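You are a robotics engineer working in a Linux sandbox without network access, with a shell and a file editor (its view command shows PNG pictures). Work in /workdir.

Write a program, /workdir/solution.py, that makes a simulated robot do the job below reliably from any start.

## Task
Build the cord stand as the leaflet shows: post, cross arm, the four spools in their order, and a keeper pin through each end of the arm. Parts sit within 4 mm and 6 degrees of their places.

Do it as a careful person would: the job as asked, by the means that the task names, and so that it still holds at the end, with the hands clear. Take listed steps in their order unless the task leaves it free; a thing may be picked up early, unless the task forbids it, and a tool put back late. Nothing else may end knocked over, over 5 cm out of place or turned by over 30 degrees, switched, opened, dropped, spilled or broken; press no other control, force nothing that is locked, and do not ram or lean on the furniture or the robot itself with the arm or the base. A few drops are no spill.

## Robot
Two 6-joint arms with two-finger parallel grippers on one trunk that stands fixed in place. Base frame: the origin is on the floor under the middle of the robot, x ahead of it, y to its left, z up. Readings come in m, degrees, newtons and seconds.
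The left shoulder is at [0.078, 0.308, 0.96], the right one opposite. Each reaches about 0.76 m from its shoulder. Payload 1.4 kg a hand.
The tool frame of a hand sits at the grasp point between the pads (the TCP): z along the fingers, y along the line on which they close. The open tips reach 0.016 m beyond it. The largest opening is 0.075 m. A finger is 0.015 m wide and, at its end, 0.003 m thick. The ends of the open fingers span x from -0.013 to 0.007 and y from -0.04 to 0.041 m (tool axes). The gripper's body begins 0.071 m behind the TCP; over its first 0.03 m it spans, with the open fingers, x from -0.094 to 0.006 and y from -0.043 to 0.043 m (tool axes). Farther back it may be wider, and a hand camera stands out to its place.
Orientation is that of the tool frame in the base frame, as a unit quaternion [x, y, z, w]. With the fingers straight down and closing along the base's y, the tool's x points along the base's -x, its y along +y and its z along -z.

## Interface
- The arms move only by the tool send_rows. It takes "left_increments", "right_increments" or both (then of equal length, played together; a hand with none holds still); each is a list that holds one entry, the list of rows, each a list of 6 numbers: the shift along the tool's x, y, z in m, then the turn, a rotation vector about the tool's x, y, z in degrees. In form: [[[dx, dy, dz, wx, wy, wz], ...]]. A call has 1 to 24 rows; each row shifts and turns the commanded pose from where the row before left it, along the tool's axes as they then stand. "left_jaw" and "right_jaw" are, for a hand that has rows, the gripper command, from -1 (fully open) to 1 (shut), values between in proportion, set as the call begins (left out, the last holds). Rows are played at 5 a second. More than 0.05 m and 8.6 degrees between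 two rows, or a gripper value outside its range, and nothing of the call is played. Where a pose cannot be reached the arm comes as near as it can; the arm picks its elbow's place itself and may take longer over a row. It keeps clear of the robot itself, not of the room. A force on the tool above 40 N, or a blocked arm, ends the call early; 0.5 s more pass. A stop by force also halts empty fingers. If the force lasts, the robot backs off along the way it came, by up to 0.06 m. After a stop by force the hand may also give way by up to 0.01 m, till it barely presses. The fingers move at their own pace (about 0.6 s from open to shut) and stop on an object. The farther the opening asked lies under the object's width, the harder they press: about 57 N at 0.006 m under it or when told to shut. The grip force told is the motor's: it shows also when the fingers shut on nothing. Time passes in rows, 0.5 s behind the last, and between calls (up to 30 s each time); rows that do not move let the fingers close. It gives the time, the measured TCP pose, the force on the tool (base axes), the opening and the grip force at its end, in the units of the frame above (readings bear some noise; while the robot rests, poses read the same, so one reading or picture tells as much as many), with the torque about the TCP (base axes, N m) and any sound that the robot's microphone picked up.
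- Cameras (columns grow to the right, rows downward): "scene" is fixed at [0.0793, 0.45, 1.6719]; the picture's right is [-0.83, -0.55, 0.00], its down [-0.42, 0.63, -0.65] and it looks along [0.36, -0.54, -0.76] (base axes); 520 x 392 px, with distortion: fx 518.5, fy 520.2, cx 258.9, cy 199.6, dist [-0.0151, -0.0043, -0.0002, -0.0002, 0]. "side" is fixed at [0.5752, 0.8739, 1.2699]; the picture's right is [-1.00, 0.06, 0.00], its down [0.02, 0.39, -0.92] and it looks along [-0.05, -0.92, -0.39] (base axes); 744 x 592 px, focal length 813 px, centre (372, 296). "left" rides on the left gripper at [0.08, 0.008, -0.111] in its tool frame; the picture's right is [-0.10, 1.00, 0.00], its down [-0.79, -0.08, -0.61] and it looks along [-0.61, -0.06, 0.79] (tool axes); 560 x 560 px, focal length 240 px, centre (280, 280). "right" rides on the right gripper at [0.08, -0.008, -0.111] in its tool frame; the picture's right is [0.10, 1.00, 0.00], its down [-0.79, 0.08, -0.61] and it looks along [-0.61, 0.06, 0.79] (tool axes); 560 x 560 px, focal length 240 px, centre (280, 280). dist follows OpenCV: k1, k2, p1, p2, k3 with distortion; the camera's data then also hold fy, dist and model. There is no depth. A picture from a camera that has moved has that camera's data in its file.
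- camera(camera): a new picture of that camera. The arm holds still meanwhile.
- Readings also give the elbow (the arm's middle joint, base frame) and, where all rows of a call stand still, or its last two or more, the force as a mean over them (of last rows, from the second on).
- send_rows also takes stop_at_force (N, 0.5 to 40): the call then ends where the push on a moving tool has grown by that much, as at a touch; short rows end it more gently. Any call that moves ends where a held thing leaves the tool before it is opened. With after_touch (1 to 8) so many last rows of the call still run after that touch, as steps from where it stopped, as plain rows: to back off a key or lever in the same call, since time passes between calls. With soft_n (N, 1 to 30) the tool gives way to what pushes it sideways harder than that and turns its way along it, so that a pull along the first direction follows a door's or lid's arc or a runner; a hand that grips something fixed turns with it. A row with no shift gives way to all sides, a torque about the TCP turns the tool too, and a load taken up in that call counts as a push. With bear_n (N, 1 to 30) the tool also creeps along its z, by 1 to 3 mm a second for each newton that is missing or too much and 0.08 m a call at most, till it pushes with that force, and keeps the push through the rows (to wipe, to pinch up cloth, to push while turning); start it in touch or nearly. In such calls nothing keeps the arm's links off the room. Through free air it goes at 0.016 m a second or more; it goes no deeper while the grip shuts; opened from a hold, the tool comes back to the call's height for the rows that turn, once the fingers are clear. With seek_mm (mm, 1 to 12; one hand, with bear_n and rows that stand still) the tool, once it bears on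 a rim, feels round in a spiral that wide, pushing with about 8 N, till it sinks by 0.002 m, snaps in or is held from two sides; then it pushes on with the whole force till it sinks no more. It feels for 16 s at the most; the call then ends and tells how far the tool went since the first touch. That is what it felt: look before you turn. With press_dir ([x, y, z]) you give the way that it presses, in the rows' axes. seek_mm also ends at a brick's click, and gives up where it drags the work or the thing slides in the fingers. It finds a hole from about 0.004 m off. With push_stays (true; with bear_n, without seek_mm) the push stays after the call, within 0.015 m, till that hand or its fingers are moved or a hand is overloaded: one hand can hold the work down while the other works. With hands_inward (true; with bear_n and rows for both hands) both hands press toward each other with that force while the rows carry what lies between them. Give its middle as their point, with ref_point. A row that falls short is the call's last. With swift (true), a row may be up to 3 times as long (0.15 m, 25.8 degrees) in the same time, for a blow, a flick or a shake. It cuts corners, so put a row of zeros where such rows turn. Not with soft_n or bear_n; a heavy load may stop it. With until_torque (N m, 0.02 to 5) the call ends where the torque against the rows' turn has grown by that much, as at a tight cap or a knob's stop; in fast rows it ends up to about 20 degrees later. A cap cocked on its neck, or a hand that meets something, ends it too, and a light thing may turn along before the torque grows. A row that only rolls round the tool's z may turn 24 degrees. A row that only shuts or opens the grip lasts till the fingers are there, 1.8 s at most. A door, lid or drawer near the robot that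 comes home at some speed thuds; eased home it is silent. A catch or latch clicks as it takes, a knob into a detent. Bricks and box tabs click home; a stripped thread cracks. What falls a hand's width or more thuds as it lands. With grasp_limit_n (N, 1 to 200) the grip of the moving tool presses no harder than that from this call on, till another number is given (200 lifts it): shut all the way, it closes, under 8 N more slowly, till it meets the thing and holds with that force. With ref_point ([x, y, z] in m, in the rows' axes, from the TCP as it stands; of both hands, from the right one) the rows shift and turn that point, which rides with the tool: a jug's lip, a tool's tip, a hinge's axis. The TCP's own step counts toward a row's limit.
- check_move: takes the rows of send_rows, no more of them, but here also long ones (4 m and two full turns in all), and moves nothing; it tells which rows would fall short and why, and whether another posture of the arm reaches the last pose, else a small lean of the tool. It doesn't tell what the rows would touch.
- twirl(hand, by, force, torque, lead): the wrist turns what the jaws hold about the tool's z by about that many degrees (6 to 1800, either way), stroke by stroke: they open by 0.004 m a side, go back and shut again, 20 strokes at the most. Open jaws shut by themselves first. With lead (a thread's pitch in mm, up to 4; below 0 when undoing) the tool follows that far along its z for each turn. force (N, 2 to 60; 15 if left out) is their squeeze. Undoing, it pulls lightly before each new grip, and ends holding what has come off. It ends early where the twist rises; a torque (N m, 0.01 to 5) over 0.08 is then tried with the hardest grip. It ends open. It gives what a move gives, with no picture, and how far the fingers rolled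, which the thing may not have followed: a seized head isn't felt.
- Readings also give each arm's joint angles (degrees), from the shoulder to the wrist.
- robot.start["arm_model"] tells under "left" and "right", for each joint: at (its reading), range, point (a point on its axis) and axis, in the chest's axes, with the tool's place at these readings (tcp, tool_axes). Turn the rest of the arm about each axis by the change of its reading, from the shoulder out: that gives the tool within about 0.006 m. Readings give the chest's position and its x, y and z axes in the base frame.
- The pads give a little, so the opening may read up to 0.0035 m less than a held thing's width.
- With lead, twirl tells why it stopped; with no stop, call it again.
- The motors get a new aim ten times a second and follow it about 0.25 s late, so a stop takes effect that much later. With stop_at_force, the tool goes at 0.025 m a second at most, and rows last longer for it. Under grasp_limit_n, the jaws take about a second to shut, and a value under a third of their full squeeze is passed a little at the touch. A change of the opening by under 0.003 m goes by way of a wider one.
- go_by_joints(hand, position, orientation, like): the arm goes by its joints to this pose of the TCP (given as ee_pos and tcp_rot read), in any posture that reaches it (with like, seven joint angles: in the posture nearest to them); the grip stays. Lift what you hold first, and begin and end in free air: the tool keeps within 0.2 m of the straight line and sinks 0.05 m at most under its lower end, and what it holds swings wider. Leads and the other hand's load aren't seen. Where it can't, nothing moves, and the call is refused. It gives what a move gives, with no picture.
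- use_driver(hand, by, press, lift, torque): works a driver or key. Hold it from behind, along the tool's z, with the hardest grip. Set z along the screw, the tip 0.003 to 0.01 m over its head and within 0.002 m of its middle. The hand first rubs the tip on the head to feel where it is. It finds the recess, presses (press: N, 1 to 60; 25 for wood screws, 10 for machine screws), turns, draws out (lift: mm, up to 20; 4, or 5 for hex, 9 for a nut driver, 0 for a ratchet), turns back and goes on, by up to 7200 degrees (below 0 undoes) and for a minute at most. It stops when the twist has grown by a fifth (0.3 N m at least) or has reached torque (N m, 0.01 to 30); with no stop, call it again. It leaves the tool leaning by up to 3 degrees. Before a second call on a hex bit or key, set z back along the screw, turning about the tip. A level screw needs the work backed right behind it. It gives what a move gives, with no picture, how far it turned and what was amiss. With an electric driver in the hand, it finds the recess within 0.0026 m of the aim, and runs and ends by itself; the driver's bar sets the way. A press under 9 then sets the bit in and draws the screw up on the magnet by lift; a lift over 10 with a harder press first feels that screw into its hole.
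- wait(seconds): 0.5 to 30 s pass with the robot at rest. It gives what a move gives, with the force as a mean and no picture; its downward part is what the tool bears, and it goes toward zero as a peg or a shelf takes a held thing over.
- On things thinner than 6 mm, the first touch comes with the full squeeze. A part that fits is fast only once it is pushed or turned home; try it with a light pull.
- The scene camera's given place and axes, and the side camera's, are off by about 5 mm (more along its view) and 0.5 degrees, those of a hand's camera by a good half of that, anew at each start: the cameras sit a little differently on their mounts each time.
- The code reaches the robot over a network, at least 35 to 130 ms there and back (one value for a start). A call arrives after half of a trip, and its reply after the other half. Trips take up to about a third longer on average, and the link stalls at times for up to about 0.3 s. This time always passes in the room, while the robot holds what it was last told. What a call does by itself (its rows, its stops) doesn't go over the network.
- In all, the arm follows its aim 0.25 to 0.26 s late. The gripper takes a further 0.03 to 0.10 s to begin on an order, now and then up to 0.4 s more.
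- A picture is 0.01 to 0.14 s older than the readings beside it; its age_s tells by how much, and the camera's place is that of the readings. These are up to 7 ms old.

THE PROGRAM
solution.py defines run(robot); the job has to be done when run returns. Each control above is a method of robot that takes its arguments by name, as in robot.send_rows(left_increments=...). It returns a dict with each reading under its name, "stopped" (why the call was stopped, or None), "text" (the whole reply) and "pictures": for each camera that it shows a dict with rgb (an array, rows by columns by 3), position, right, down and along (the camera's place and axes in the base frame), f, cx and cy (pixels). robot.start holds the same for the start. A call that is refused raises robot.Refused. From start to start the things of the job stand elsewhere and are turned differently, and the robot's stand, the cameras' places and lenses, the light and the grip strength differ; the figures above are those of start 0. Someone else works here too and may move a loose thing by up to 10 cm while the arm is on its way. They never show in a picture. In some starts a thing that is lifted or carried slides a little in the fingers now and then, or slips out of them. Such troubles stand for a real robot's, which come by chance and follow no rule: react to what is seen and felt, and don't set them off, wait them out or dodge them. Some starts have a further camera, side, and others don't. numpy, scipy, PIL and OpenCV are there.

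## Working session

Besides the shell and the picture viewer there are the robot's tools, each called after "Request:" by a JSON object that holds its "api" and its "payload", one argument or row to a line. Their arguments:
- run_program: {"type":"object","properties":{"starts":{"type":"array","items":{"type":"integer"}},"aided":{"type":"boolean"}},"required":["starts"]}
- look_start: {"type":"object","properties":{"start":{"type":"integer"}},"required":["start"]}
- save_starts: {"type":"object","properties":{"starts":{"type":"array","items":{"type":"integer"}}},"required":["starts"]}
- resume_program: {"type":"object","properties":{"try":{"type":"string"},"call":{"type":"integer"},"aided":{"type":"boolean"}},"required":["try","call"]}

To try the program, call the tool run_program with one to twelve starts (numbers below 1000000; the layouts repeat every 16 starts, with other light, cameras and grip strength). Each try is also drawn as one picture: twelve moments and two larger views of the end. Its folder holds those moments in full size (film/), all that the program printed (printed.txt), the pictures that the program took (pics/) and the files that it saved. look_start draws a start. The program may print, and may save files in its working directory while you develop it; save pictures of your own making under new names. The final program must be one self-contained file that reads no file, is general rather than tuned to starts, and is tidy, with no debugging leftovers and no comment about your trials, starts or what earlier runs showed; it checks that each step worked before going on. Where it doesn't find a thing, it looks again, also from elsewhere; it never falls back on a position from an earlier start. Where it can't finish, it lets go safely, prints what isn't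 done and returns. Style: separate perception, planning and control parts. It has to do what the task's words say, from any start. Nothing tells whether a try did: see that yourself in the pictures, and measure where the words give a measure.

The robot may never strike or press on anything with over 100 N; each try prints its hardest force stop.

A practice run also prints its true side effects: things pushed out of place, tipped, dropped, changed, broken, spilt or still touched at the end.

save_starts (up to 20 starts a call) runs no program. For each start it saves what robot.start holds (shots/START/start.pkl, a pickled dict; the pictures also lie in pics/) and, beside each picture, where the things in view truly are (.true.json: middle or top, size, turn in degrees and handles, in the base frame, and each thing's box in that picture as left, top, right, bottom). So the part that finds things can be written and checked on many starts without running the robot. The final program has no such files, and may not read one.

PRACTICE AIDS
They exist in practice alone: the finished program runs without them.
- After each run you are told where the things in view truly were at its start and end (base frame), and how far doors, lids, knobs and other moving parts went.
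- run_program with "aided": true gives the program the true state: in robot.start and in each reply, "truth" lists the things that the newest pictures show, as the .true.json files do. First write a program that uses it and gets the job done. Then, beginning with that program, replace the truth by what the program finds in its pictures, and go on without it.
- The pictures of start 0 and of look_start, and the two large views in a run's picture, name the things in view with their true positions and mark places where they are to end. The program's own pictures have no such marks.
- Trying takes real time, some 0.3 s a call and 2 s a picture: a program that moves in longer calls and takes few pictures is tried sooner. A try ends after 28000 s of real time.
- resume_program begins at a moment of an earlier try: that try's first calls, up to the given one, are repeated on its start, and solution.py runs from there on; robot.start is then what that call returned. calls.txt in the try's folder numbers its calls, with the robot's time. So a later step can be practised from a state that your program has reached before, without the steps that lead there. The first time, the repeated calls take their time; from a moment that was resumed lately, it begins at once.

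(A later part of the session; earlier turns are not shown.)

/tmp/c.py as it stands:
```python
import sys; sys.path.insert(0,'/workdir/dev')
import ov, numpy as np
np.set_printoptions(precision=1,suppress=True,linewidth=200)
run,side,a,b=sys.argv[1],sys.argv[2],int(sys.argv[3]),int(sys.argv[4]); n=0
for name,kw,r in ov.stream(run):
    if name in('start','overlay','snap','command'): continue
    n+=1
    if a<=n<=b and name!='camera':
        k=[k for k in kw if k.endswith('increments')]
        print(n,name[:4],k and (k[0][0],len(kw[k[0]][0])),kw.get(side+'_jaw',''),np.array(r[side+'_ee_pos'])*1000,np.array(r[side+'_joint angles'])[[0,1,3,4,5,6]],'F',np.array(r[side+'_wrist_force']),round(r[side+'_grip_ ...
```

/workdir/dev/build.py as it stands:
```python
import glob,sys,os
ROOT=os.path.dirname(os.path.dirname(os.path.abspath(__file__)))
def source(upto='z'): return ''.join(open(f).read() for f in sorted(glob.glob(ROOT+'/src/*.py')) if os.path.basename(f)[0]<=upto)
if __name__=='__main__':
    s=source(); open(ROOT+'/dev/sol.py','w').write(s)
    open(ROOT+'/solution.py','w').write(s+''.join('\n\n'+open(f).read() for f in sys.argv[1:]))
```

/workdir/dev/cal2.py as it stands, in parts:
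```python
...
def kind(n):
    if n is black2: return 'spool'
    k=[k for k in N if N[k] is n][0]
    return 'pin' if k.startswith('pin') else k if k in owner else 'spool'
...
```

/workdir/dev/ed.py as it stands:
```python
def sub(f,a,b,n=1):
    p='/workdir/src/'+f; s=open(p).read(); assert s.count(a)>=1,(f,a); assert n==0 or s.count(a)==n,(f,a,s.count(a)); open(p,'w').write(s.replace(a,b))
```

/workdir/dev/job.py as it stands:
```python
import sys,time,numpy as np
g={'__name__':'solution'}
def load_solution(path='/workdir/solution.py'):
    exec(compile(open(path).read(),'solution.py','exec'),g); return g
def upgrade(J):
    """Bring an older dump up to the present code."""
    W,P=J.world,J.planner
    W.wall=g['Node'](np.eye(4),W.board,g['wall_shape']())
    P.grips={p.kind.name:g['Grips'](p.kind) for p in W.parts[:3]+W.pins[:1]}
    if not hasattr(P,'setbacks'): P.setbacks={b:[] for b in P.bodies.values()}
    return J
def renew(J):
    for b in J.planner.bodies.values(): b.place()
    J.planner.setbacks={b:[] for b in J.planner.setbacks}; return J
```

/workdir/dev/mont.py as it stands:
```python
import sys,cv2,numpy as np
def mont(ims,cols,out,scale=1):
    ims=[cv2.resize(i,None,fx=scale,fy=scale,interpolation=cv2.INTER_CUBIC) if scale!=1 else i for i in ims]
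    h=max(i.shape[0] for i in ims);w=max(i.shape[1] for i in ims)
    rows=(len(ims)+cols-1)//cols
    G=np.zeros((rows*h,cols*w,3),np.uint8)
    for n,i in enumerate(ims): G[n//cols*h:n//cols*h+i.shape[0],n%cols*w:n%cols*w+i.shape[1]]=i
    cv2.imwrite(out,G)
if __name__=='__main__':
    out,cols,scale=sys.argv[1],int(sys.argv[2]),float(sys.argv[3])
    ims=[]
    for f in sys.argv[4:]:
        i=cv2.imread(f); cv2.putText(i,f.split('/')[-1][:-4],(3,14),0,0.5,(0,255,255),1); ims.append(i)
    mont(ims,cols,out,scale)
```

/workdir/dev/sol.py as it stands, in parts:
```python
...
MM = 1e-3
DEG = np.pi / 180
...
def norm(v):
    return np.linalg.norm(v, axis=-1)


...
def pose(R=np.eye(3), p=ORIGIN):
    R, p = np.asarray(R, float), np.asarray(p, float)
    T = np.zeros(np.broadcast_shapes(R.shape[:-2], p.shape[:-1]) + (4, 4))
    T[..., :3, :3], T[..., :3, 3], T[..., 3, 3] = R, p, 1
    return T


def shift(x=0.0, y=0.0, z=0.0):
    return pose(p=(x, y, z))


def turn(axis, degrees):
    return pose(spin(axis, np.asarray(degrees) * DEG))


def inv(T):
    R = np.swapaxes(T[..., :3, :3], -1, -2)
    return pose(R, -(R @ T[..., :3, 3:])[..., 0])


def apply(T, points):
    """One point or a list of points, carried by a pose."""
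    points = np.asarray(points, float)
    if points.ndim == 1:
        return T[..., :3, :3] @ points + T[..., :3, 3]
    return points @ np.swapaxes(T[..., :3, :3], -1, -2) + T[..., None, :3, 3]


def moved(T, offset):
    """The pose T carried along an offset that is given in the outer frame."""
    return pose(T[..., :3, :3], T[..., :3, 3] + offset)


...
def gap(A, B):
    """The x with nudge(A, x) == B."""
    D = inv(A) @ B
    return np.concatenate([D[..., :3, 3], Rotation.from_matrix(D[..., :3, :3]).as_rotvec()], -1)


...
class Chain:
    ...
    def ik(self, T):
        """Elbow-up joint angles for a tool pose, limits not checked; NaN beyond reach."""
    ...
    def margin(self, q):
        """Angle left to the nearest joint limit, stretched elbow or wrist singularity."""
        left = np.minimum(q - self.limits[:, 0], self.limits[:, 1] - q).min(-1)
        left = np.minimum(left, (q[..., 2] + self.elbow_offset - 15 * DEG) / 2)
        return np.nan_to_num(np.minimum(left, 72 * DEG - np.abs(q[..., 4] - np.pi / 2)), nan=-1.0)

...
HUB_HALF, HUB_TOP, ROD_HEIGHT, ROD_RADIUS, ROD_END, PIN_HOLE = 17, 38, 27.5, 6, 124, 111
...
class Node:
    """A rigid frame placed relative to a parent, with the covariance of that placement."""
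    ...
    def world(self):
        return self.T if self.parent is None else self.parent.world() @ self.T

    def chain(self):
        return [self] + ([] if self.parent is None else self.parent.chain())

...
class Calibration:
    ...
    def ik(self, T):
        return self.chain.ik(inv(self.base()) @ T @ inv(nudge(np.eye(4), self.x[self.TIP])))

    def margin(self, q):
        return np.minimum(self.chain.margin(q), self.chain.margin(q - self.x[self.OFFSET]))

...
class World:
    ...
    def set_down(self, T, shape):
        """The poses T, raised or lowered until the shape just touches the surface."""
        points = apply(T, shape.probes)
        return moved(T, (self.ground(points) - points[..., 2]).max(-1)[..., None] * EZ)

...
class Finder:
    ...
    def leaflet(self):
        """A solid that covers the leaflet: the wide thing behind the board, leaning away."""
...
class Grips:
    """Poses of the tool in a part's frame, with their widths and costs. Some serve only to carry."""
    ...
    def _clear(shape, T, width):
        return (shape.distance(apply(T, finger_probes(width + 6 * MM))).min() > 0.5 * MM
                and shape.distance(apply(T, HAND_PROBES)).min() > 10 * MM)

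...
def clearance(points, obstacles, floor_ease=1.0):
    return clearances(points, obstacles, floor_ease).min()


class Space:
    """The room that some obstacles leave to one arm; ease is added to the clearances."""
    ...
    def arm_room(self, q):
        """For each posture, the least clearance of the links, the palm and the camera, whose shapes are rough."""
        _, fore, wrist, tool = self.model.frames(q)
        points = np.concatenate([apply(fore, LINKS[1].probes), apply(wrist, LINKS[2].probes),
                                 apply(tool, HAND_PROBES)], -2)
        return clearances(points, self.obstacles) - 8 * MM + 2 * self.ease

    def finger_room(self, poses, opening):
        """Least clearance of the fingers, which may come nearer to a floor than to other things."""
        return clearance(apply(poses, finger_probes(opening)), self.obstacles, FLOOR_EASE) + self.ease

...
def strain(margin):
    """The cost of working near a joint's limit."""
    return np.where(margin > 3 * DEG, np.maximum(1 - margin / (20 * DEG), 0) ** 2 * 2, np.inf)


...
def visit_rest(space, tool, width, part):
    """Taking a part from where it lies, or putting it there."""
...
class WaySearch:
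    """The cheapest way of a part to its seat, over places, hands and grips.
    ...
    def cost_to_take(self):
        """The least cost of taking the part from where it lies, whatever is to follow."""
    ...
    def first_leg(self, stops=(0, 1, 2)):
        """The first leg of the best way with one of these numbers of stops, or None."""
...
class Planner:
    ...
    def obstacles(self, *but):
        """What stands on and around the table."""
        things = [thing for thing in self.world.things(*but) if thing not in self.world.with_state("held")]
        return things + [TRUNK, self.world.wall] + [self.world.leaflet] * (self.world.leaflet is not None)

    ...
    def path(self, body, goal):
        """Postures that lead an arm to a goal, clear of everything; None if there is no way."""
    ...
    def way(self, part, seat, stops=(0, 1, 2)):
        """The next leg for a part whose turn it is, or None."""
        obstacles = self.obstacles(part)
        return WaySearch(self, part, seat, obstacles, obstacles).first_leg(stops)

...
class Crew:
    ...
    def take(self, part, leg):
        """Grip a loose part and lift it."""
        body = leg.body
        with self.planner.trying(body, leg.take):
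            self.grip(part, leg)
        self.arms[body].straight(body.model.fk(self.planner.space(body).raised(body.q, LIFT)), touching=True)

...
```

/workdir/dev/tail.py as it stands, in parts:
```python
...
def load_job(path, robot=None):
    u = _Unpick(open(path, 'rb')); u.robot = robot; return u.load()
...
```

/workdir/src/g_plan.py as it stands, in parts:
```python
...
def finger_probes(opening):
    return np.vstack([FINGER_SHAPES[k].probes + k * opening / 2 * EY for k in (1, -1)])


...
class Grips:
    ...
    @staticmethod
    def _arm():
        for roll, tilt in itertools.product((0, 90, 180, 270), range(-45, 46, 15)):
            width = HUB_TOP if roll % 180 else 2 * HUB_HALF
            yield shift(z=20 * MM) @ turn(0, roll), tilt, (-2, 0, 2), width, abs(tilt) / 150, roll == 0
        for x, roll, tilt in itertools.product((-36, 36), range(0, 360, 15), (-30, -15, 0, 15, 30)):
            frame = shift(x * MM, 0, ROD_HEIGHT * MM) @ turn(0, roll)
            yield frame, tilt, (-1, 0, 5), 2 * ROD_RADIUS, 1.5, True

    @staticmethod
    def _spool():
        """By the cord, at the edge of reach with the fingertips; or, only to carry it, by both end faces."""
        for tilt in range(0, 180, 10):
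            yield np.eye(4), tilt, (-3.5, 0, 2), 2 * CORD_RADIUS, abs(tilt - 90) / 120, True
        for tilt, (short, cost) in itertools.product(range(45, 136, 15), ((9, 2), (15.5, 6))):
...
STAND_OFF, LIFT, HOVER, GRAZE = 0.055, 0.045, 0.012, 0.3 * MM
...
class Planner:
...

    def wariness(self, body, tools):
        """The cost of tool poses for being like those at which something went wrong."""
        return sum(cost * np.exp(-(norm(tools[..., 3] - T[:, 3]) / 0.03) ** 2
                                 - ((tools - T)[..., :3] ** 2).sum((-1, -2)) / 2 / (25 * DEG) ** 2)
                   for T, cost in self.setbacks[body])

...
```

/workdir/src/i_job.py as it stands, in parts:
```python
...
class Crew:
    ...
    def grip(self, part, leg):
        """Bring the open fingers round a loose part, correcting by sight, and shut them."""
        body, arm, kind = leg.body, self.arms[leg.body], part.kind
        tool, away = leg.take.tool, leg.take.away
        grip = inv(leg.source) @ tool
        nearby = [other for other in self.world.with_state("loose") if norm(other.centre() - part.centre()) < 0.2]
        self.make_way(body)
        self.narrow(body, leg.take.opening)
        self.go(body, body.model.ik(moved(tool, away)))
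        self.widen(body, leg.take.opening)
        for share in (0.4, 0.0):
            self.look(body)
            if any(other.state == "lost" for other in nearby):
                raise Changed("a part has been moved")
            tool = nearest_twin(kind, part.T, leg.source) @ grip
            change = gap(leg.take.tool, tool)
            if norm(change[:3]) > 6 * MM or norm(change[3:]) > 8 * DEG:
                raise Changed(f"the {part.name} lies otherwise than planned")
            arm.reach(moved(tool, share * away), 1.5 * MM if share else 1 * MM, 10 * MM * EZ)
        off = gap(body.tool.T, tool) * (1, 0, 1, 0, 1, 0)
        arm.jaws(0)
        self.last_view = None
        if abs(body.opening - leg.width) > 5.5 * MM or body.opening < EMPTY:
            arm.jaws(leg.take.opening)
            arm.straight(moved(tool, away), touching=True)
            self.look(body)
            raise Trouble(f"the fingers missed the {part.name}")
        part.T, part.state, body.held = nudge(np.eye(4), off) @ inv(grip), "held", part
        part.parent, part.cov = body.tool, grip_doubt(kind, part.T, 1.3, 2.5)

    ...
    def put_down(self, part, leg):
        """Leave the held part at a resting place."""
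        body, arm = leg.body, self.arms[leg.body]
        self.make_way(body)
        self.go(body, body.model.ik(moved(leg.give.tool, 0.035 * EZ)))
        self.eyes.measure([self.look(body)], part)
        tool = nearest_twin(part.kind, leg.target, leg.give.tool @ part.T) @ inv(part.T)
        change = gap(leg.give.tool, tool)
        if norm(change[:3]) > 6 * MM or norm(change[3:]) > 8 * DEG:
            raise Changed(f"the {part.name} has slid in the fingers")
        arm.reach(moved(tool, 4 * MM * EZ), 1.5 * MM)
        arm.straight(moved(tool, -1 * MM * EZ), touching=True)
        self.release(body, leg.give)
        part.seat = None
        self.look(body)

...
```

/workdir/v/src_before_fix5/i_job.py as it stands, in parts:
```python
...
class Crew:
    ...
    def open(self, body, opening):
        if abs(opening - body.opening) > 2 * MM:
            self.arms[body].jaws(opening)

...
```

```bash
cd /workdir && python dev/build.py dev/tail.py && cat > /tmp/t7.py <<'EOF'
import sys; sys.path.insert(0,'/workdir/dev')
import job, glob, time
g=job.load_solution(); globals().update({k:v for k,v in g.items() if k[0]!='_'})
g['_S']['out']=open('/dev/null','w')
np.set_printoptions(precision=3,suppress=True,linewidth=200)
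J=job.renew(load_job('runs/029_start183/job_72_t.pkl')); W,P=J.world,J.planner
P.grips['arm']=Grips(W.arm.kind)
p=W.arm; print(p.state); print(p.T); print('board',W.board.T[:3,3],'leaflet',W.leaflet.T[:3,3] if W.leaflet else None)
print(len(P.grips['arm'].T),'grips')
s=P.seats[1]
obs=P.obstacles(p); S=WaySearch(P,p,s,obs,obs)
print('guess',S.costs.min((1,2,3)),'take',S.cost_to_take())
b=P.bodies['right']; print(b.chain.base)
G=P.grips['arm']
for T,w,f,c in zip(G.T,G.width,G.fits,G.cost):
  for tw in p.kind.twins:
    t=p.world()@tw@T; q=b.model.ik(t)
    if not np.isnan(q).any() and b.model.margin(q)>2.5*DEG and t[2,2]<0.35:
        sp=Space(b,obs)
        fr=sp.finger_room(t,w+5*MM)
        if fr>-8*MM: print(np.round(T[:3,3]/MM),np.round(t[:3,2],2),w,'margin',round(b.model.margin(q)/DEG,1),'finger',round(fr/MM,1),'arm',round(sp.arm_room(q[None]).min()/MM,1))
t0=time.time(); leg=P.way(p,s); print(leg and (leg.body.side,leg.final,leg.cost,leg.width),time.time()-t0)
EOF
python /tmp/t7.py
```

```text
lost
[[-0.102  0.995  0.011  0.738]
 [ 0.995  0.102  0.004 -0.117]
 [ 0.003  0.012 -1.     0.779]
 [ 0.     0.     0.     1.   ]]
board [0.524 0.03  0.749] leaflet [0. 0. 0.]
170 grips
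guess [inf  0.] take inf
[ 0.06 -0.3   0.96]
None 0.008413076400756836
```

```bash
cd /workdir && grep -nE "TROUBLE|text|REFUSED|FOOT|ANCHOR|narrow|watcher False" runs/029_start175/notes.txt | head; cat runs/029_start175/printed.txt | tail
```

```text
46:[ 56  123s p22] text stopped in row 4 (right hand): the force on the tool passed its limit at 40 N (the readings are from after the stop); the commanded pose is now the measured one 
47:[ 56  123s p22] TROUBLE stopped in row 4 (right hand): the force on the tool passed its limit at 40 N (the readings are from after the stop); the commanded pose is now the measured one
50:[ 56  123s p22] narrow after parking 0.6
180:[329  627s p100] ANCHOR [-0.1 -0.6  1.7 -0.8 -0.  -0.3]
185:[333  631s p102] TROUBLE a part has been moved
Trying again (cross arm): stopped in row 4 (right hand): the force on the tool passed its limit at 40 N (the readings are from after the stop); the commanded pose is now the measured one.
Trying again (left keeper pin): a part has been moved.
The cord stand is built.
```

```bash
cd /workdir && sed -n 28,60p runs/029_start175/notes.txt; python /tmp/c.py 029_start175 right 44 62; ls runs/029_start175 runs/029_start175/film
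```

```text
[ 35   84s p14]    miss [-0.6 -0.5 31. ] [-0.   0.1  0.2] True 0.96 base 
[ 36   87s p14] entered [ 0.4 18.2] [0.9 0.1 0. ]
[ 38   87s p16]    miss [ 0.2  0.2 17.9] [-0.1 -0.   0.1] True 0.94 base 
[ 39   90s p16] slid [0.5 0.5] [-0.6  0.1 -1.2]
[ 40   91s p16] pushed [ 1. -1.] [-1.  -0.5  6.3]
[ 43   93s p18]    miss [ 0.5  0.4 -0.1] [-0.1 -0.5 -0.1] True 0.92 base 
[ 46   98s p19] look right True 0.89 2694 [ 0.1 -0.   0.1  0.1 -0.  -0. ]
[ 46   98s p19]       measure red spool loose 0.45 102 [0. 0. 0. 0. 0. 0.]
[ 46   98s p19]       colours red spool 0.27 True
[ 46   98s p19] find red spool near False False
[ 47   98s p20] look left True 0.87 1310 [-0.  0.  0. -0.  0. -0.]
[ 47   98s p20]       measure keeper pin loose 0.58 46 [ 1.7  0.2  2.7  3.1 -1.2  0. ]
[ 47   98s p20]       colours keeper pin 0.35 True
[ 47   98s p20]    in seat 0.9 1 [ 0.2  0.1 -0.8 -0.  -0.1  0.3]
[ 49  105s p20] RESULT post [ 0.2  0.1 -0.8 -0.  -0.1  0.3]
[ 49  105s p20]    ease keeper pin [inf inf inf inf inf 0.6]
[ 49  105s p20] forestall keeper pin right 4.72
[ 52  117s p21]       measure keeper pin loose 0.9 165 [ 1.8 -3.7 -3.6 -5.6 -0.7 -0. ]
[ 56  123s p22] text stopped in row 4 (right hand): the force on the tool passed its limit at 40 N (the readings are from after the stop); the commanded pose is now the measured one 
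[ 56  123s p22] TROUBLE stopped in row 4 (right hand): the force on the tool passed its limit at 40 N (the readings are from after the stop); the commanded pose is now the measured one
[ 56  123s p22]    ease keeper pin [inf inf inf inf inf 8.1]
[ 56  123s p22] forestall keeper pin right 12.18
[ 56  123s p22] narrow after parking 0.6
[ 67  149s p24]    jaws right 11.5
[ 75  164s p26]       measure black spool loose 0.71 123 [-0.2  0.1 -0.5 -0.2 -0.2  0. ]
[ 75  164s p26]       colours black spool 0.82 True
[ 75  164s p26] fetch cross arm right True 0.81 width 34.0 0.11 0.0
[ 79  175s p27] look right True 0.99 488 [ 0.4 -0.5  0.3  0.1  0.2  0.2]
[ 81  177s p28] look right True 1.0 447 [ 0.3  0.1  0.1 -0.   0.1  0. ]
[ 85  184s p28]       reach 4 calls, miss [ 1.6 -0.1  0.5] [ 0.2  0.4 -0.3]
[ 86  186s p28]    jaws right 33.8
[ 87  189s p28] deliver cross arm ('right', True, np.float64(0.8))
[ 89  196s p28]    watch cost 2.58
44 send ('r', 4) -0.12533333333333352 [ 380.  -120.1  848.2] [25.3 33.2 92.1 52.8 86.3 20.6] F [0.7 0.4 0.6] 42
45 send ('r', 11)  [ 379.9 -121.6  903.9] [25.1 29.6 84.5 63.9 86.3 20.5] F [1.1 0.4 0.4] 42
48 send ('l', 24)  [ 379.8 -121.4  903.8] [25.1 29.6 84.6 63.9 86.3 20.5] F [0.1 0.4 0.5] 42
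49 send ('l', 4)  [ 379.7 -121.5  903.8] [25.1 29.6 84.6 63.9 86.3 20.5] F [0.7 0.5 0.2] 42
50 send ('r', 4) 0.12533333333333319 [ 379.7 -121.5  903.8] [25.1 29.6 84.6 63.9 86.3 20.5] F [-0.2  0.  -0.4] 33
51 send ('r', 18)  [ 387.8 -252.6  823.8] [ 10.   22.  114.3  36.8  82.3 -47.8] F [ 0.5  0.1 -0.2] 33
53 send ('r', 9)  [ 388.6 -255.9  788.4] [  9.4  26.4 117.7  29.5  81.2 -54.2] F [-0.1 -0.2 -0.6] 33
54 send ('r', 5)  [ 389.5 -255.2  790. ] [  9.4  26.1 117.6  29.5  81.2 -54.2] F [-0.3  1.3 -0.4] 33
56 send ('r', 7)  [ 390.9 -255.1  782.1] [  9.4  27.3 118.   27.8  81.1 -54.4] F [-0.4  0.2  5.1] 33
57 go_b []  [ 391.  -255.5  782.4] [  9.3  27.3 118.   27.8  81.1 -54.4] F [-1.   0.1  0.2] 33
58 send ('r', 20)  [ 271.2 -489.1  995.5] [-39.1   9.1  90.7  78.2  87.5 -28.8] F [ 1.2 -0.6  0.7] 33
59 send ('r', 4) 0.5253333333333333 [ 271.3 -488.8  995.4] [-39.    9.1  90.7  78.2  87.4 -28.8] F [-0.1  0.7 -0.6] 18
60 send ('r', 20)  [ 388.5 -260.2  821.4] [  8.6  21.3 116.   35.8  80.9 -56.1] F [-0.1  0.1 -0.9] 18
62 send ('r', 9)  [ 387.4 -256.8  789.5] [  9.1  25.4 118.9  28.8  80.8 -56. ] F [-1.5  1.   0.1] 18
runs/029_start175:
calls.txt
film
film.png
job_333_t.pkl
job_56_t.pkl
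log.pkl
notes.txt
pics
printed.txt
solution.py

runs/029_start175/film:
00_0s.png
01_20s.png
02_62s.png
03_98s.png
04_129s.png
05_164s.png
06_208s.png
07_268s.png
08_336s.png
09_470s.png
10_583s.png
11_709s.png
```

```bash
cd /workdir && sed -n 95,219p src/a_math.py
```

```text
def moved(T, offset):
    """The pose T carried along an offset that is given in the outer frame."""
    return pose(T[..., :3, :3], T[..., :3, 3] + offset)


def nudge(T, x):
    """The pose T shifted by x[:3] and turned by x[3:], both in its own axes."""
    return T @ pose(rot(x[..., 3:]), x[..., :3])


def gap(A, B):
    """The x with nudge(A, x) == B."""
    D = inv(A) @ B
    return np.concatenate([D[..., :3, 3], Rotation.from_matrix(D[..., :3, :3]).as_rotvec()], -1)


def line(A, B, step=8 * MM):
    """Poses from A to B, both included, at most a step or three degrees apart."""
    x = gap(A, B)
    count = int(max(norm(x[:3]) / step, norm(x[3:]) / (3 * DEG))) + 2
    return nudge(A, np.linspace(0, 1, count)[:, None] * x)


def spread(*sigmas):
    """Covariance of a pose from three sigmas in mm and three in degrees, in its own axes."""
    return np.diag((np.array(sigmas, float) * POSE_UNITS) ** 2)


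def adjoint(T):
    """Takes a small motion of the frame T, given in its own axes, into the outer frame's."""
    R = T[:3, :3]
    return np.block([[R, np.cross(T[:3, 3], R.T).T], [np.zeros((3, 3)), R]])


# ----------------------------------------------------------------------------
# Arm kinematics
# ----------------------------------------------------------------------------

REAL_JOINTS = [0, 1, 3, 4, 5, 6]


class Chain:
    """One arm: a swivel, three parallel pitch joints, a wrist yaw and a roll."""

    def __init__(self, start, side):
        model = start["arm_model"][side]
        chest = np.array(start["chest position"], float)
        at = np.array(model["at"])[REAL_JOINTS] * DEG
        point = np.array(model["point"])[REAL_JOINTS] + chest
        axis = np.array(model["axis"])[REAL_JOINTS]
        self.limits = np.array(model["range"])[REAL_JOINTS] * DEG
        self.base = np.r_[point[0, :2], point[1, 2]]
        self.sign = np.ones(6)
        self.sign[0] = np.sign(axis[0, 2])
        plane = spin(2, self.sign[0] * at[0])
        local = (point - self.base) @ plane
        self.shoulder = local[1, 0]
        self.upper = norm(local[2] - local[1])
        fore = local[3] - local[2]
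        self.fore = norm(fore)
        self.elbow_offset = np.arctan2(fore[0], fore[2]) - at[1] - at[2]
        link = plane @ spin(1, at[1:4].sum())
        self.wrist = (point[4] - point[3]) @ link[:, 2]
        self.sign[4] = np.sign(axis[4] @ link[:, 0])
        tool = np.array(model["tool_axes"]).T
        self.sign[5] = np.sign(axis[5] @ tool[:, 2])
        self.tcp = (np.array(model["tcp"]) + chest - point[3] - self.wrist * link[:, 2]) @ tool

    def frames(self, q):
        """Poses of the upper arm, the forearm, the wrist link and the tool; z runs along each."""
        swivel = spin(2, self.sign[0] * q[..., 0])
        upper = pose(swivel @ spin(1, q[..., 1]), self.base + self.shoulder * swivel[..., 0])
        fore = upper @ pose(spin(1, q[..., 2] + self.elbow_offset), self.upper * EZ)
        wrist = fore @ pose(spin(1, q[..., 3] - self.elbow_offset), self.fore * EZ)
        hand = spin(0, self.sign[4] * (q[..., 4] - np.pi / 2)) @ spin(2, self.sign[5] * q[..., 5])
        return upper, fore, wrist, wrist @ pose(hand, self.wrist * EZ + hand @ self.tcp)

    def fk(self, q):
        return self.frames(q)[3]

    def jacobian(self, q, point=ORIGIN):
        """Per joint: the shift of a point, given in the tool frame, and the tool's turn (base axes)."""
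        upper, fore, wrist, tool = self.frames(q)
        centre = apply(wrist, self.wrist * EZ)
        pivots = np.array([self.base, upper[:3, 3], fore[:3, 3], wrist[:3, 3], centre, centre])
        axes = np.array([EZ, upper[:3, 1], upper[:3, 1], upper[:3, 1], wrist[:3, 0], tool[:3, 2]])
        axes *= self.sign[:, None]
        return np.vstack([np.cross(axes, apply(tool, point) - pivots).T, axes.T])

    def ik(self, T):
        """Elbow-up joint angles for a tool pose, limits not checked; NaN beyond reach."""
        R = T[..., :3, :3]
        centre = T[..., :3, 3] - R @ self.tcp - self.base
        swivel = np.arctan2(centre[..., 1], centre[..., 0])
        R = spin(2, -swivel) @ R
        pitch = np.arctan2(R[..., 0, 2], R[..., 2, 2]) % (2 * np.pi)
        dx = norm(centre[..., :2]) - self.shoulder - self.wrist * np.sin(pitch)
        dz = centre[..., 2] - self.wrist * np.cos(pitch)
        c = (dx * dx + dz * dz - self.upper ** 2 - self.fore ** 2) / (2 * self.upper * self.fore)
        bend = np.arccos(np.where(np.abs(c) < 1, c, np.nan))
        lean = np.arctan2(dx, dz) - np.arctan2(self.fore * np.sin(bend), self.upper + self.fore * c)
        elbow = bend - self.elbow_offset
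        yaw = -np.arcsin(np.clip(R[..., 1, 2], -1, 1))
        rest = spin(0, -yaw) @ spin(1, -pitch) @ R
        return np.stack([self.sign[0] * swivel, lean, elbow, pitch - lean - elbow,
                         np.pi / 2 + self.sign[4] * yaw,
                         self.sign[5] * np.arctan2(rest[..., 1, 0], rest[..., 0, 0])], -1)

    def margin(self, q):
        """Angle left to the nearest joint limit, stretched elbow or wrist singularity."""
        left = np.minimum(q - self.limits[:, 0], self.limits[:, 1] - q).min(-1)
        left = np.minimum(left, (q[..., 2] + self.elbow_offset - 15 * DEG) / 2)
        return np.nan_to_num(np.minimum(left, 72 * DEG - np.abs(q[..., 4] - np.pi / 2)), nan=-1.0)

    def weight_torque(self, q):
        """Torque of the arm's own weight about each joint, for links of about a kilogram."""
        upper, fore, wrist, _ = self.frames(q)
        hand = -self.jacobian(q, -0.6 * self.tcp)[2]
        out = spin(2, self.sign[0] * q[0])[:, 0]
        reach = np.array([upper[:3, 3], fore[:3, 3], wrist[:3, 3]]) @ out
        hand[1] += (reach[1] - reach[0]) / 2 + (reach[1] + reach[2]) / 2 - reach[0]
        hand[2] += (reach[2] - reach[1]) / 2
        return 9.81 * hand
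```

```bash
cd /workdir && python dev/ov.py 029_start175 21 22 23 24 && python - <<'EOF'
import sys; sys.path.insert(0,'/workdir/dev')
import job
g=job.load_solution(); globals().update({k:v for k,v in g.items() if k[0]!='_'})
g['_S']['out']=open('/dev/null','w')
np.set_printoptions(precision=3,suppress=True,linewidth=200)
J=load_job('runs/029_start175/job_56_t.pkl'); W,P=J.world,J.planner
for p in W.pins: print(p.state); print(inv(W.board.T)@p.T)
b=P.bodies['right']; print(inv(W.board.T)@b.tool.T)
for T,c in P.setbacks[b]: print(inv(W.board.T)@T,c)
print(W.board.T)
EOF
```

```text
loose
[[ 0.017 -0.992  0.123 -0.106]
 [ 0.101  0.124  0.987 -0.32 ]
 [-0.995 -0.004  0.103  0.006]
 [ 0.     0.     0.     1.   ]]
loose
[[-0.012 -0.867  0.498 -0.038]
 [-0.033  0.498  0.867 -0.135]
 [-0.999 -0.006 -0.035  0.007]
 [ 0.     0.     0.     1.   ]]
[[-0.507 -0.859  0.066 -0.036]
 [-0.852  0.512  0.114 -0.135]
 [-0.132  0.001 -0.991  0.032]
 [ 0.     0.     0.     1.   ]]
[[-0.593 -0.802  0.071 -0.036]
 [-0.796  0.597  0.096 -0.129]
 [-0.119 -0.    -0.993  0.019]
 [ 0.     0.     0.     1.   ]] 2.5
[[ 1.    -0.004  0.     0.434]
 [ 0.004  1.     0.    -0.133]
 [ 0.     0.     1.     0.753]
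 [ 0.     0.     0.     1.   ]]
```

View /workdir/v/ov.png

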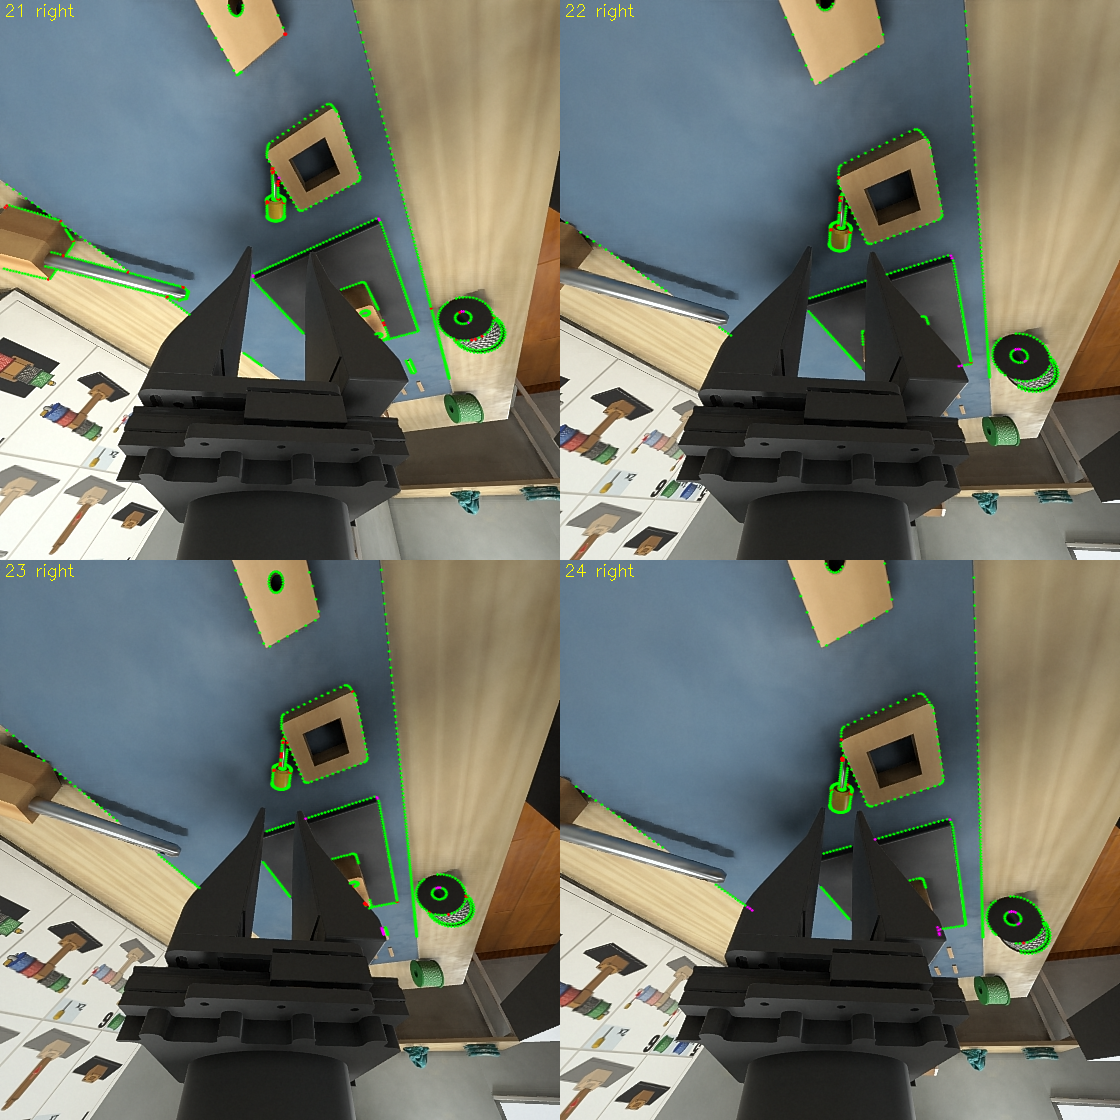

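```bash
cd /workdir && cp -r src src_old5 && cat > /tmp/map.py <<'EOF'
import sys; sys.path.insert(0,'/workdir/dev')
import job, glob, time
g=job.load_solution(); globals().update({k:v for k,v in g.items() if k[0]!='_'})
g['_S']['out']=open('/dev/null','w')
np.set_printoptions(precision=3,suppress=True,linewidth=200)
J=job.renew(load_job('runs/029_start183/job_72_t.pkl')); W,P=J.world,J.planner
P.grips['arm']=Grips(W.arm.kind); p=W.arm; p.state='loose'; s=P.seats[1]
print(len(P.grips['arm'].T),'grips')
t0=time.time(); leg=P.way(p,s); print('as it lay:',leg and (leg.body.side,leg.final,leg.cost,leg.width,np.round(leg.take.tool[:3,:3],2)),time.time()-t0)
leaf=W.leaflet
if len(sys.argv)>1: W.leaflet=None
for r,rest in enumerate(p.kind.rests):
  for yaw in (0,45,90,135,270):
    row=[]
    for x in (0.66,0.68,0.70,0.72,0.74,0.76,0.78,0.80):
        p.T=W.set_down(shift(x,-0.117,0.8)@turn(2,yaw)@rest.T,p.shape)
        obs=P.obstacles(p)
        if W.leaflet is not None and clearance(apply(p.T,p.shape.probes),[W.leaflet])<0: row.append('   L '); continue
        row.append('%5.1f'%WaySearch(P,p,s,obs,obs).cost_to_take())
    print(r,'%3d'%yaw,' '.join(row))
EOF
python /tmp/map.py; python /tmp/map.py x
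```

```text
170 grips
as it lay: None 0.008549213409423828
0   0   0.8   1.1    L     L     L     L     L     L 
0  45   0.9   1.4   1.5   1.6   2.0    L     L     L 
0  90   1.5   1.5   1.5   1.5   1.7   1.6   2.1    L 
0 135   1.5   1.5   1.5    L     L     L     L     L 
0 270   1.5   1.5   1.5   1.5   1.7   1.6   2.1    L 
1   0   0.5   0.8    L     L     L     L     L     L 
1  45   0.6   2.3   2.9   4.8   8.0    L     L     L 
1  90   1.5   2.7   2.9   3.0   3.3   4.7   5.2    L 
1 135   1.5   4.1   3.4    L     L     L     L     L 
1 270   2.5   2.7   2.9   3.0   3.3   4.7    L     L 
2   0   0.3   0.5    L     L     L     L     L     L 
2  45   0.4   1.0   6.2   inf   inf    L     L     L 
2  90   inf   inf   inf   inf   inf   inf   inf    L 
2 135   1.8   inf   5.3    L     L     L     L     L 
2 270   inf   inf   inf   inf   inf   inf   inf    L 
170 grips
as it lay: None 0.009228229522705078
0   0   0.8   1.1   1.7   2.4   inf   inf   inf   inf
0  45   0.9   1.4   1.5   1.6   2.0   inf   inf   inf
0  90   1.5   1.5   1.5   1.5   1.7   1.6   2.1   inf
0 135   1.5   1.5   1.5   1.5   1.6   2.0   2.8   3.7
0 270   1.5   1.5   1.5   1.5   1.7   1.6   2.1   inf
1   0   0.5   0.8   1.6   8.5   inf   inf   inf   inf
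1  45   0.6   2.3   2.9   4.8   8.0   inf   inf   inf
1  90   1.5   2.7   2.9   3.0   3.3   4.7   5.2   inf
1 135   1.5   4.1   3.4   3.5   4.1   4.2   inf   inf
1 270   2.5   2.7   2.9   3.0   3.3   4.7   5.2   inf
2   0   0.3   0.5   1.3   inf   inf   inf   inf   inf
2  45   0.4   1.0   6.2   inf   inf   inf   inf   inf
2  90   inf   inf   inf   inf   inf   inf   inf   inf
2 135   1.8   inf   5.3   8.3   inf   inf   inf   inf
2 270   inf   inf   inf   inf   inf   inf   inf   inf
```

```bash
cd /workdir && python - <<'EOF'
import sys; sys.path.insert(0,'/workdir/dev')
from ed import sub
sub('g_plan.py','''    def _arm():
        for roll, tilt in''','''    def _arm():
        """By the hub's sides or by the rod; only to carry it, also by a rod's end or by the hub's end faces."""
        for roll, tilt in''')
sub('g_plan.py','''            yield frame, tilt, (-1, 0, 5), 2 * ROD_RADIUS, 1.5, True
''','''            yield frame, tilt, (-1, 0, 5), 2 * ROD_RADIUS, 1.5, True
        for x, roll, tilt in itertools.product((-90, 90), range(0, 360, 30), (-45, -20, 20, 45)):
            frame = shift(x * MM, 0, ROD_HEIGHT * MM) @ turn(0, roll)
            yield frame, tilt, (-1, 0, 11), 2 * ROD_RADIUS, 4, False
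        for (y, z), tilt in itertools.product(((0, 12), (-9, 14), (9, 14)), range(0, 360, 15)):
            yield shift(0, y * MM, z * MM) @ turn(2, 90), tilt, (0, 0, 11), 2 * HUB_HALF, 2.5, False
''')
sub('g_plan.py','''    def wariness(self, body, tools):''','''    def still_fits(self, part, visit, tool):
        """Whether a visit also serves for this corrected tool pose. The fingers may graze a floor."""
        change, fingers = gap(visit.tool, tool), finger_probes(visit.opening)
        way_in = moved(tool, np.linspace(0, 1, 8)[:, None] * visit.away)
        return (norm(change[:3]) < 6 * MM and norm(change[3:]) < 8 * DEG
                and clearance(apply(way_in, fingers), self.obstacles(part), 0.15) > -GRAZE)

    def wariness(self, body, tools):''')
sub('i_job.py','''            change = gap(leg.take.tool, tool)
            if norm(change[:3]) > 6 * MM or norm(change[3:]) > 8 * DEG:
''','''            if not self.planner.still_fits(part, leg.take, tool):
''')
sub('i_job.py','''        change = gap(leg.give.tool, tool)
        if norm(change[:3]) > 6 * MM or norm(change[3:]) > 8 * DEG:
''','''        if not self.planner.still_fits(part, leg.give, tool):
''')
EOF
python dev/build.py dev/tail.py; python /tmp/map.py; python /tmp/map.py x
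```

```text
297 grips
as it lay: None 0.011732101440429688
0   0   0.8   1.1    L     L     L     L     L     L 
0  45   0.9   1.4   1.5   1.6   2.0    L     L     L 
0  90   1.5   1.5   1.5   1.5   1.7   1.6   2.1    L 
0 135   1.5   1.5   1.5    L     L     L     L     L 
0 270   1.5   1.5   1.5   1.5   1.7   1.6   2.1    L 
1   0   0.5   0.8    L     L     L     L     L     L 
1  45   0.6   2.3   2.9   4.8   4.2    L     L     L 
1  90   1.5   2.5   2.7   3.0   3.3   4.7   5.2    L 
1 135   1.5   2.7   3.2    L     L     L     L     L 
1 270   2.5   2.7   2.9   3.0   3.3   4.7    L     L 
2   0   0.3   0.5    L     L     L     L     L     L 
2  45   0.4   1.0   6.2   5.0   4.2    L     L     L 
2  90   2.5   2.6   2.9   inf   inf   inf   inf    L 
2 135   1.8   2.8   3.6    L     L     L     L     L 
2 270   2.5   2.6   2.9   inf   inf   inf   inf    L 
297 grips
as it lay: None 0.012465238571166992
0   0   0.8   1.1   1.7   2.4   4.0   4.0   4.0   4.2
0  45   0.9   1.4   1.5   1.6   2.0   4.0   4.0   4.2
0  90   1.5   1.5   1.5   1.5   1.7   1.6   2.1   4.8
0 135   1.5   1.5   1.5   1.5   1.6   2.0   2.8   3.7
0 270   1.5   1.5   1.5   1.5   1.7   1.6   2.1   4.8
1   0   0.5   0.8   1.6   8.5   4.1   4.0   4.3   4.8
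1  45   0.6   2.3   2.9   4.8   4.2   4.6   4.7   4.8
1  90   1.5   2.5   2.7   3.0   3.3   4.7   5.2   8.5
1 135   1.5   2.7   3.2   3.5   4.1   4.2   inf   inf
1 270   2.5   2.7   2.9   3.0   3.3   4.7   5.2   8.5
2   0   0.3   0.5   1.3   inf   4.2   4.0   4.3   5.3
2  45   0.4   1.0   6.2   5.0   4.2   4.8   inf   inf
2  90   2.5   2.6   2.9   inf   inf   inf   inf   inf
2 135   1.8   2.8   3.6   8.3   8.9   8.8   inf   inf
2 270   2.5   2.6   2.9   inf   inf   inf   inf   inf
```

```bash
cd /workdir && cat > /tmp/t8.py <<'EOF'
import sys; sys.path.insert(0,'/workdir/dev')
import job, glob, time
g=job.load_solution(); globals().update({k:v for k,v in g.items() if k[0]!='_'})
g['_S']['out']=open('/dev/null','w')
np.set_printoptions(precision=2,suppress=True,linewidth=200)
J=job.renew(load_job('runs/029_start183/job_72_t.pkl')); W,P=J.world,J.planner
p=W.arm; p.state='loose'; obs=P.obstacles(p); b=P.bodies['right']; sp=Space(b,obs)
node=Node(p.T,None,p.shape)
res=[]
def tryit(name,frame,tilt,pad,width):
    T=frame@turn(1,180+tilt)@pose(p=-np.array(pad)*MM)
    for k,tw in enumerate(p.kind.twins):
        t=p.T@tw@T; q=b.model.ik(t)
        if np.isnan(q).any() or b.model.margin(q)<3*DEG: continue
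        fr=sp.finger_room(t,width*MM+5*MM); ar=sp.arm_room(q[None]).min()
        if fr>-6*MM and ar>-6*MM and Grips._clear(p.shape,T,width*MM):
            v=visit_rest(sp,t,width*MM,Node(p.T@tw,None,p.shape))
            res.append((v.cost+strain(b.model.margin(q)),name,k,t[:3,2],t[:3,0],round(fr/MM,1),round(ar/MM,1),round(b.model.margin(q)/DEG,1)))
for x,roll,tilt,z in itertools.product((-90,-36,36,90),range(0,360,15),(-45,-30,-15,0,15,30,45),(5,8,11)):
    tryit(('rod',x,roll,tilt,z),shift(x*MM,0,ROD_HEIGHT*MM)@turn(0,roll),tilt,(-1,0,z),12)
for (y,z),tilt in itertools.product(((0,12),(-9,14),(9,14),(-9,6),(9,6),(0,6)),range(0,360,5)):
    tryit(('end',y,z,tilt),shift(0,y*MM,z*MM)@turn(2,90),tilt,(0,0,11),34)
for r in sorted(res,key=lambda r:(r[0],-r[5]))[:40]: print(*r)
EOF
python /tmp/t8.py
```

```text
0.816678715117818 ('end', 9, 6, 125) 1 [ 0.82  0.09 -0.56] [-0.56 -0.06 -0.83] 25.0 7.0 12.4
0.9330970319416562 ('end', 9, 6, 130) 1 [ 0.77  0.08 -0.63] [-0.63 -0.06 -0.77] 25.0 17.0 6.3
0.9337866896696253 ('end', 9, 14, 130) 1 [ 0.77  0.08 -0.63] [-0.63 -0.06 -0.77] 25.0 13.0 6.3
1.0738367847945374 ('end', 0, 6, 125) 1 [ 0.82  0.09 -0.56] [-0.56 -0.06 -0.83] 25.0 7.1 9.3
1.5164339997587437 ('end', -9, 6, 125) 1 [ 0.82  0.09 -0.56] [-0.56 -0.06 -0.83] 25.0 7.2 5.6
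3.0604209920340946 ('end', 0, 12, 125) 1 [ 0.82  0.09 -0.56] [-0.56 -0.06 -0.83] 25.0 1.1 9.3
3.1648943785314536 ('rod', 36, 225, 0, 11) 1 [ 0.71  0.07 -0.7 ] [-0.1   0.99  0.  ] 3.9 15.6 11.7
3.7069283309444527 ('rod', 90, 225, 0, 11) 1 [ 0.71  0.07 -0.7 ] [-0.1   0.99  0.  ] 3.3 17.0 12.0
3.861312544641473 ('rod', -90, 135, 0, 11) 0 [ 0.71  0.07 -0.7 ] [ 0.1  -0.99 -0.  ] 3.2 15.1 10.4
inf ('end', -9, 14, 125) 1 [ 0.82  0.09 -0.56] [-0.56 -0.06 -0.83] 25.0 -0.8 5.5
inf ('end', 9, 14, 125) 1 [ 0.82  0.09 -0.56] [-0.56 -0.06 -0.83] 25.0 -1.0 12.3
inf ('rod', 36, 225, 15, 11) 1 [ 0.66  0.33 -0.67] [-0.28  0.94  0.18] -0.0 4.5 7.1
inf ('rod', -36, 225, -15, 11) 1 [ 0.71 -0.19 -0.68] [ 0.09  0.98 -0.18] -0.5 10.1 3.5
inf ('rod', 36, 240, 0, 11) 1 [ 0.87  0.09 -0.49] [-0.1   0.99  0.  ] -0.5 -4.4 20.6
inf ('rod', 36, 135, -15, 11) 0 [ 0.66  0.33 -0.67] [ 0.28 -0.94 -0.18] -0.6 12.4 6.9
inf ('rod', 90, 225, 15, 11) 1 [ 0.66  0.33 -0.67] [-0.28  0.94  0.18] -0.7 4.4 5.0
inf ('rod', -90, 120, 0, 11) 0 [ 0.87  0.09 -0.49] [ 0.1  -0.99 -0.  ] -1.2 -5.3 19.8
inf ('rod', 90, 240, 0, 11) 1 [ 0.87  0.09 -0.49] [-0.1   0.99  0.  ] -1.2 -3.8 20.8
inf ('rod', 36, 225, -15, 11) 1 [ 0.71 -0.19 -0.68] [ 0.09  0.98 -0.18] -1.3 12.3 10.8
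inf ('rod', -36, 135, -15, 11) 0 [ 0.66  0.33 -0.67] [ 0.28 -0.94 -0.18] -1.4 16.4 11.9
inf ('rod', 90, 225, -15, 11) 1 [ 0.71 -0.19 -0.68] [ 0.09  0.98 -0.18] -1.9 15.4 13.0
inf ('rod', -90, 135, -15, 11) 0 [ 0.66  0.33 -0.67] [ 0.28 -0.94 -0.18] -2.1 17.0 13.1
inf ('rod', 36, 120, -15, 11) 0 [ 0.81  0.34 -0.47] [ 0.32 -0.94 -0.13] -3.4 -5.6 17.3
inf ('rod', 90, 135, -30, 11) 0 [ 0.57  0.56 -0.6 ] [ 0.44 -0.82 -0.35] -4.1 8.9 4.6
inf ('rod', -36, 120, -15, 11) 0 [ 0.81  0.34 -0.47] [ 0.32 -0.94 -0.13] -4.3 -5.1 20.8
inf ('rod', 90, 240, -15, 11) 1 [ 0.86 -0.17 -0.47] [ 0.13  0.98 -0.12] -4.8 -3.8 21.7
inf ('rod', -90, 120, -15, 11) 0 [ 0.81  0.34 -0.47] [ 0.32 -0.94 -0.13] -4.9 -4.0 21.8
inf ('rod', 36, 225, 0, 8) 1 [ 0.71  0.07 -0.7 ] [-0.1   0.99  0.  ] -5.5 14.4 11.0
inf ('rod', -36, 135, -30, 11) 0 [ 0.57  0.56 -0.6 ] [ 0.44 -0.82 -0.35] -5.6 10.1 11.4
```

```bash
cd /workdir && python - <<'EOF'
import sys; sys.path.insert(0,'/workdir/dev')
from ed import sub
sub('g_plan.py','''        """By the hub's sides or by the rod; only to carry it, also by a rod's end or by the hub's end faces."""''',
'''        """By the hub's sides or the rod; only to carry it, with the fingertips on the rod or the hub's ends."""''')
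sub('g_plan.py','''        for x, roll, tilt in itertools.product((-90, 90), range(0, 360, 30), (-45, -20, 20, 45)):
            frame = shift(x * MM, 0, ROD_HEIGHT * MM) @ turn(0, roll)
            yield frame, tilt, (-1, 0, 11), 2 * ROD_RADIUS, 4, False
        for (y, z), tilt in itertools.product(((0, 12), (-9, 14), (9, 14)), range(0, 360, 15)):
            yield shift(0, y * MM, z * MM) @ turn(2, 90), tilt, (0, 0, 11), 2 * HUB_HALF, 2.5, False
''','''        for x, roll, tilt in itertools.product((-90, 90), range(0, 360, 45), (-40, -20, 0, 20, 40)):
            frame = shift(x * MM, 0, ROD_HEIGHT * MM) @ turn(0, roll)
            yield frame, tilt, (-1, 0, 11), 2 * ROD_RADIUS, 4, False
        for y, tilt in itertools.product((-9, 9), range(5, 360, 10)):
            yield shift(0, y * MM, 7 * MM) @ turn(2, 90), tilt, (0, 0, 11), 2 * HUB_HALF, 2.5, False
''')
EOF
python dev/build.py dev/tail.py; python /tmp/map.py; python /tmp/map.py x
```

```text
292 grips
as it lay: None 0.3373749256134033
0   0   0.8   1.1    L     L     L     L     L     L 
0  45   0.9   1.4   1.5   1.6   2.0    L     L     L 
0  90   1.5   1.5   1.5   1.5   1.7   1.6   2.1    L 
0 135   1.5   1.5   1.5    L     L     L     L     L 
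0 270   1.5   1.5   1.5   1.5   1.7   1.6   2.1    L 
1   0   0.5   0.8    L     L     L     L     L     L 
1  45   0.6   2.3   2.9   4.8   4.4    L     L     L 
1  90   1.5   2.5   2.7   3.0   3.3   4.7   5.2    L 
1 135   1.5   2.6   3.1    L     L     L     L     L 
1 270   2.5   2.7   2.9   3.0   3.3   4.7    L     L 
2   0   0.3   0.5    L     L     L     L     L     L 
2  45   0.4   1.0   6.2   5.1   4.6    L     L     L 
2  90   2.5   2.6   2.9   3.0   3.5   8.7   inf    L 
2 135   1.8   2.8   2.6    L     L     L     L     L 
2 270   2.5   2.6   2.9   3.0   3.5   8.7   inf    L 
292 grips
as it lay: None 0.33842968940734863
0   0   0.8   1.1   1.7   2.4   4.0   4.0   4.1   4.4
0  45   0.9   1.4   1.5   1.6   2.0   4.0   4.0   4.1
0  90   1.5   1.5   1.5   1.5   1.7   1.6   2.1   inf
0 135   1.5   1.5   1.5   1.5   1.6   2.0   2.8   3.7
0 270   1.5   1.5   1.5   1.5   1.7   1.6   2.1   inf
1   0   0.5   0.8   1.6   7.0   4.0   4.3   7.9   8.0
1  45   0.6   2.3   2.9   4.8   4.4   4.7   7.9   7.9
1  90   1.5   2.5   2.7   3.0   3.3   4.7   5.2   inf
1 135   1.5   2.6   3.1   3.5   4.1   4.2   4.9   8.5
1 270   2.5   2.7   2.9   3.0   3.3   4.7   5.2   inf
2   0   0.3   0.5   1.3   inf   4.0   4.3   inf   inf
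2  45   0.4   1.0   6.2   5.1   4.6   inf   inf   inf
2  90   2.5   2.6   2.9   3.0   3.5   8.7   inf   inf
2 135   1.8   2.8   2.6   3.0   8.7   8.7   8.8   inf
2 270   2.5   2.6   2.9   3.0   3.5   8.7   inf   inf
```

```bash
cd /workdir && cat > /tmp/t9.py <<'EOF'
import sys; sys.path.insert(0,'/workdir/dev')
import job, glob, time
g=job.load_solution(); globals().update({k:v for k,v in g.items() if k[0]!='_'})
g['_S']['out']=open('/dev/null','w')
np.set_printoptions(precision=2,suppress=True,linewidth=200)
J=job.renew(load_job('runs/029_start183/job_72_t.pkl')); W,P=J.world,J.planner
P.grips['arm']=G=Grips(W.arm.kind); p=W.arm; p.state='loose'; s=P.seats[1]
obs=P.obstacles(p); S=WaySearch(P,p,s,obs,obs)
print(S.cost_to_take()); print(S.first_leg(), len(S.places))
for h,gi,t in zip(*np.nonzero(S.costs[0]<np.inf)):
    print(h,gi,t,S.costs[0,h,gi,t],(0,h,gi,t) in S.visits, (S.costs[2:,h,gi]<np.inf).sum())
print([ (np.round(T[:3,3],2),np.round(T[:3,2],1)) for T in S.places[2:12]])
EOF
python /tmp/t9.py
```

```text
3.547470263383985
None 33
1 184 0 3.861312544641473 True 0
1 229 1 3.7069283309444527 True 0
1 248 1 1.7394157519719022 True 0
1 278 1 1.047470263383985 True 0
[(array([0.61, 0.01, 0.75]), array([0., 0., 1.])), (array([0.58, 0.01, 0.77]), array([1., 0., 0.])), (array([0.61, 0.05, 0.75]), array([0., 0., 1.])), (array([ 0.61, -0.11,  0.75]), array([0., 0., 1.])), (array([0.61, 0.05, 0.75]), array([0., 0., 1.])), (array([ 0.58, -0.07,  0.77]), array([1., 0., 0.])), (array([0.61, 0.13, 0.75]), array([0., 0., 1.])), (array([0.61, 0.01, 0.75]), array([0., 0., 1.])), (array([0.58, 0.09, 0.77]), array([1., 0., 0.])), (array([0.58, 0.05, 0.77]), array([1., 0., 0.]))]
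```

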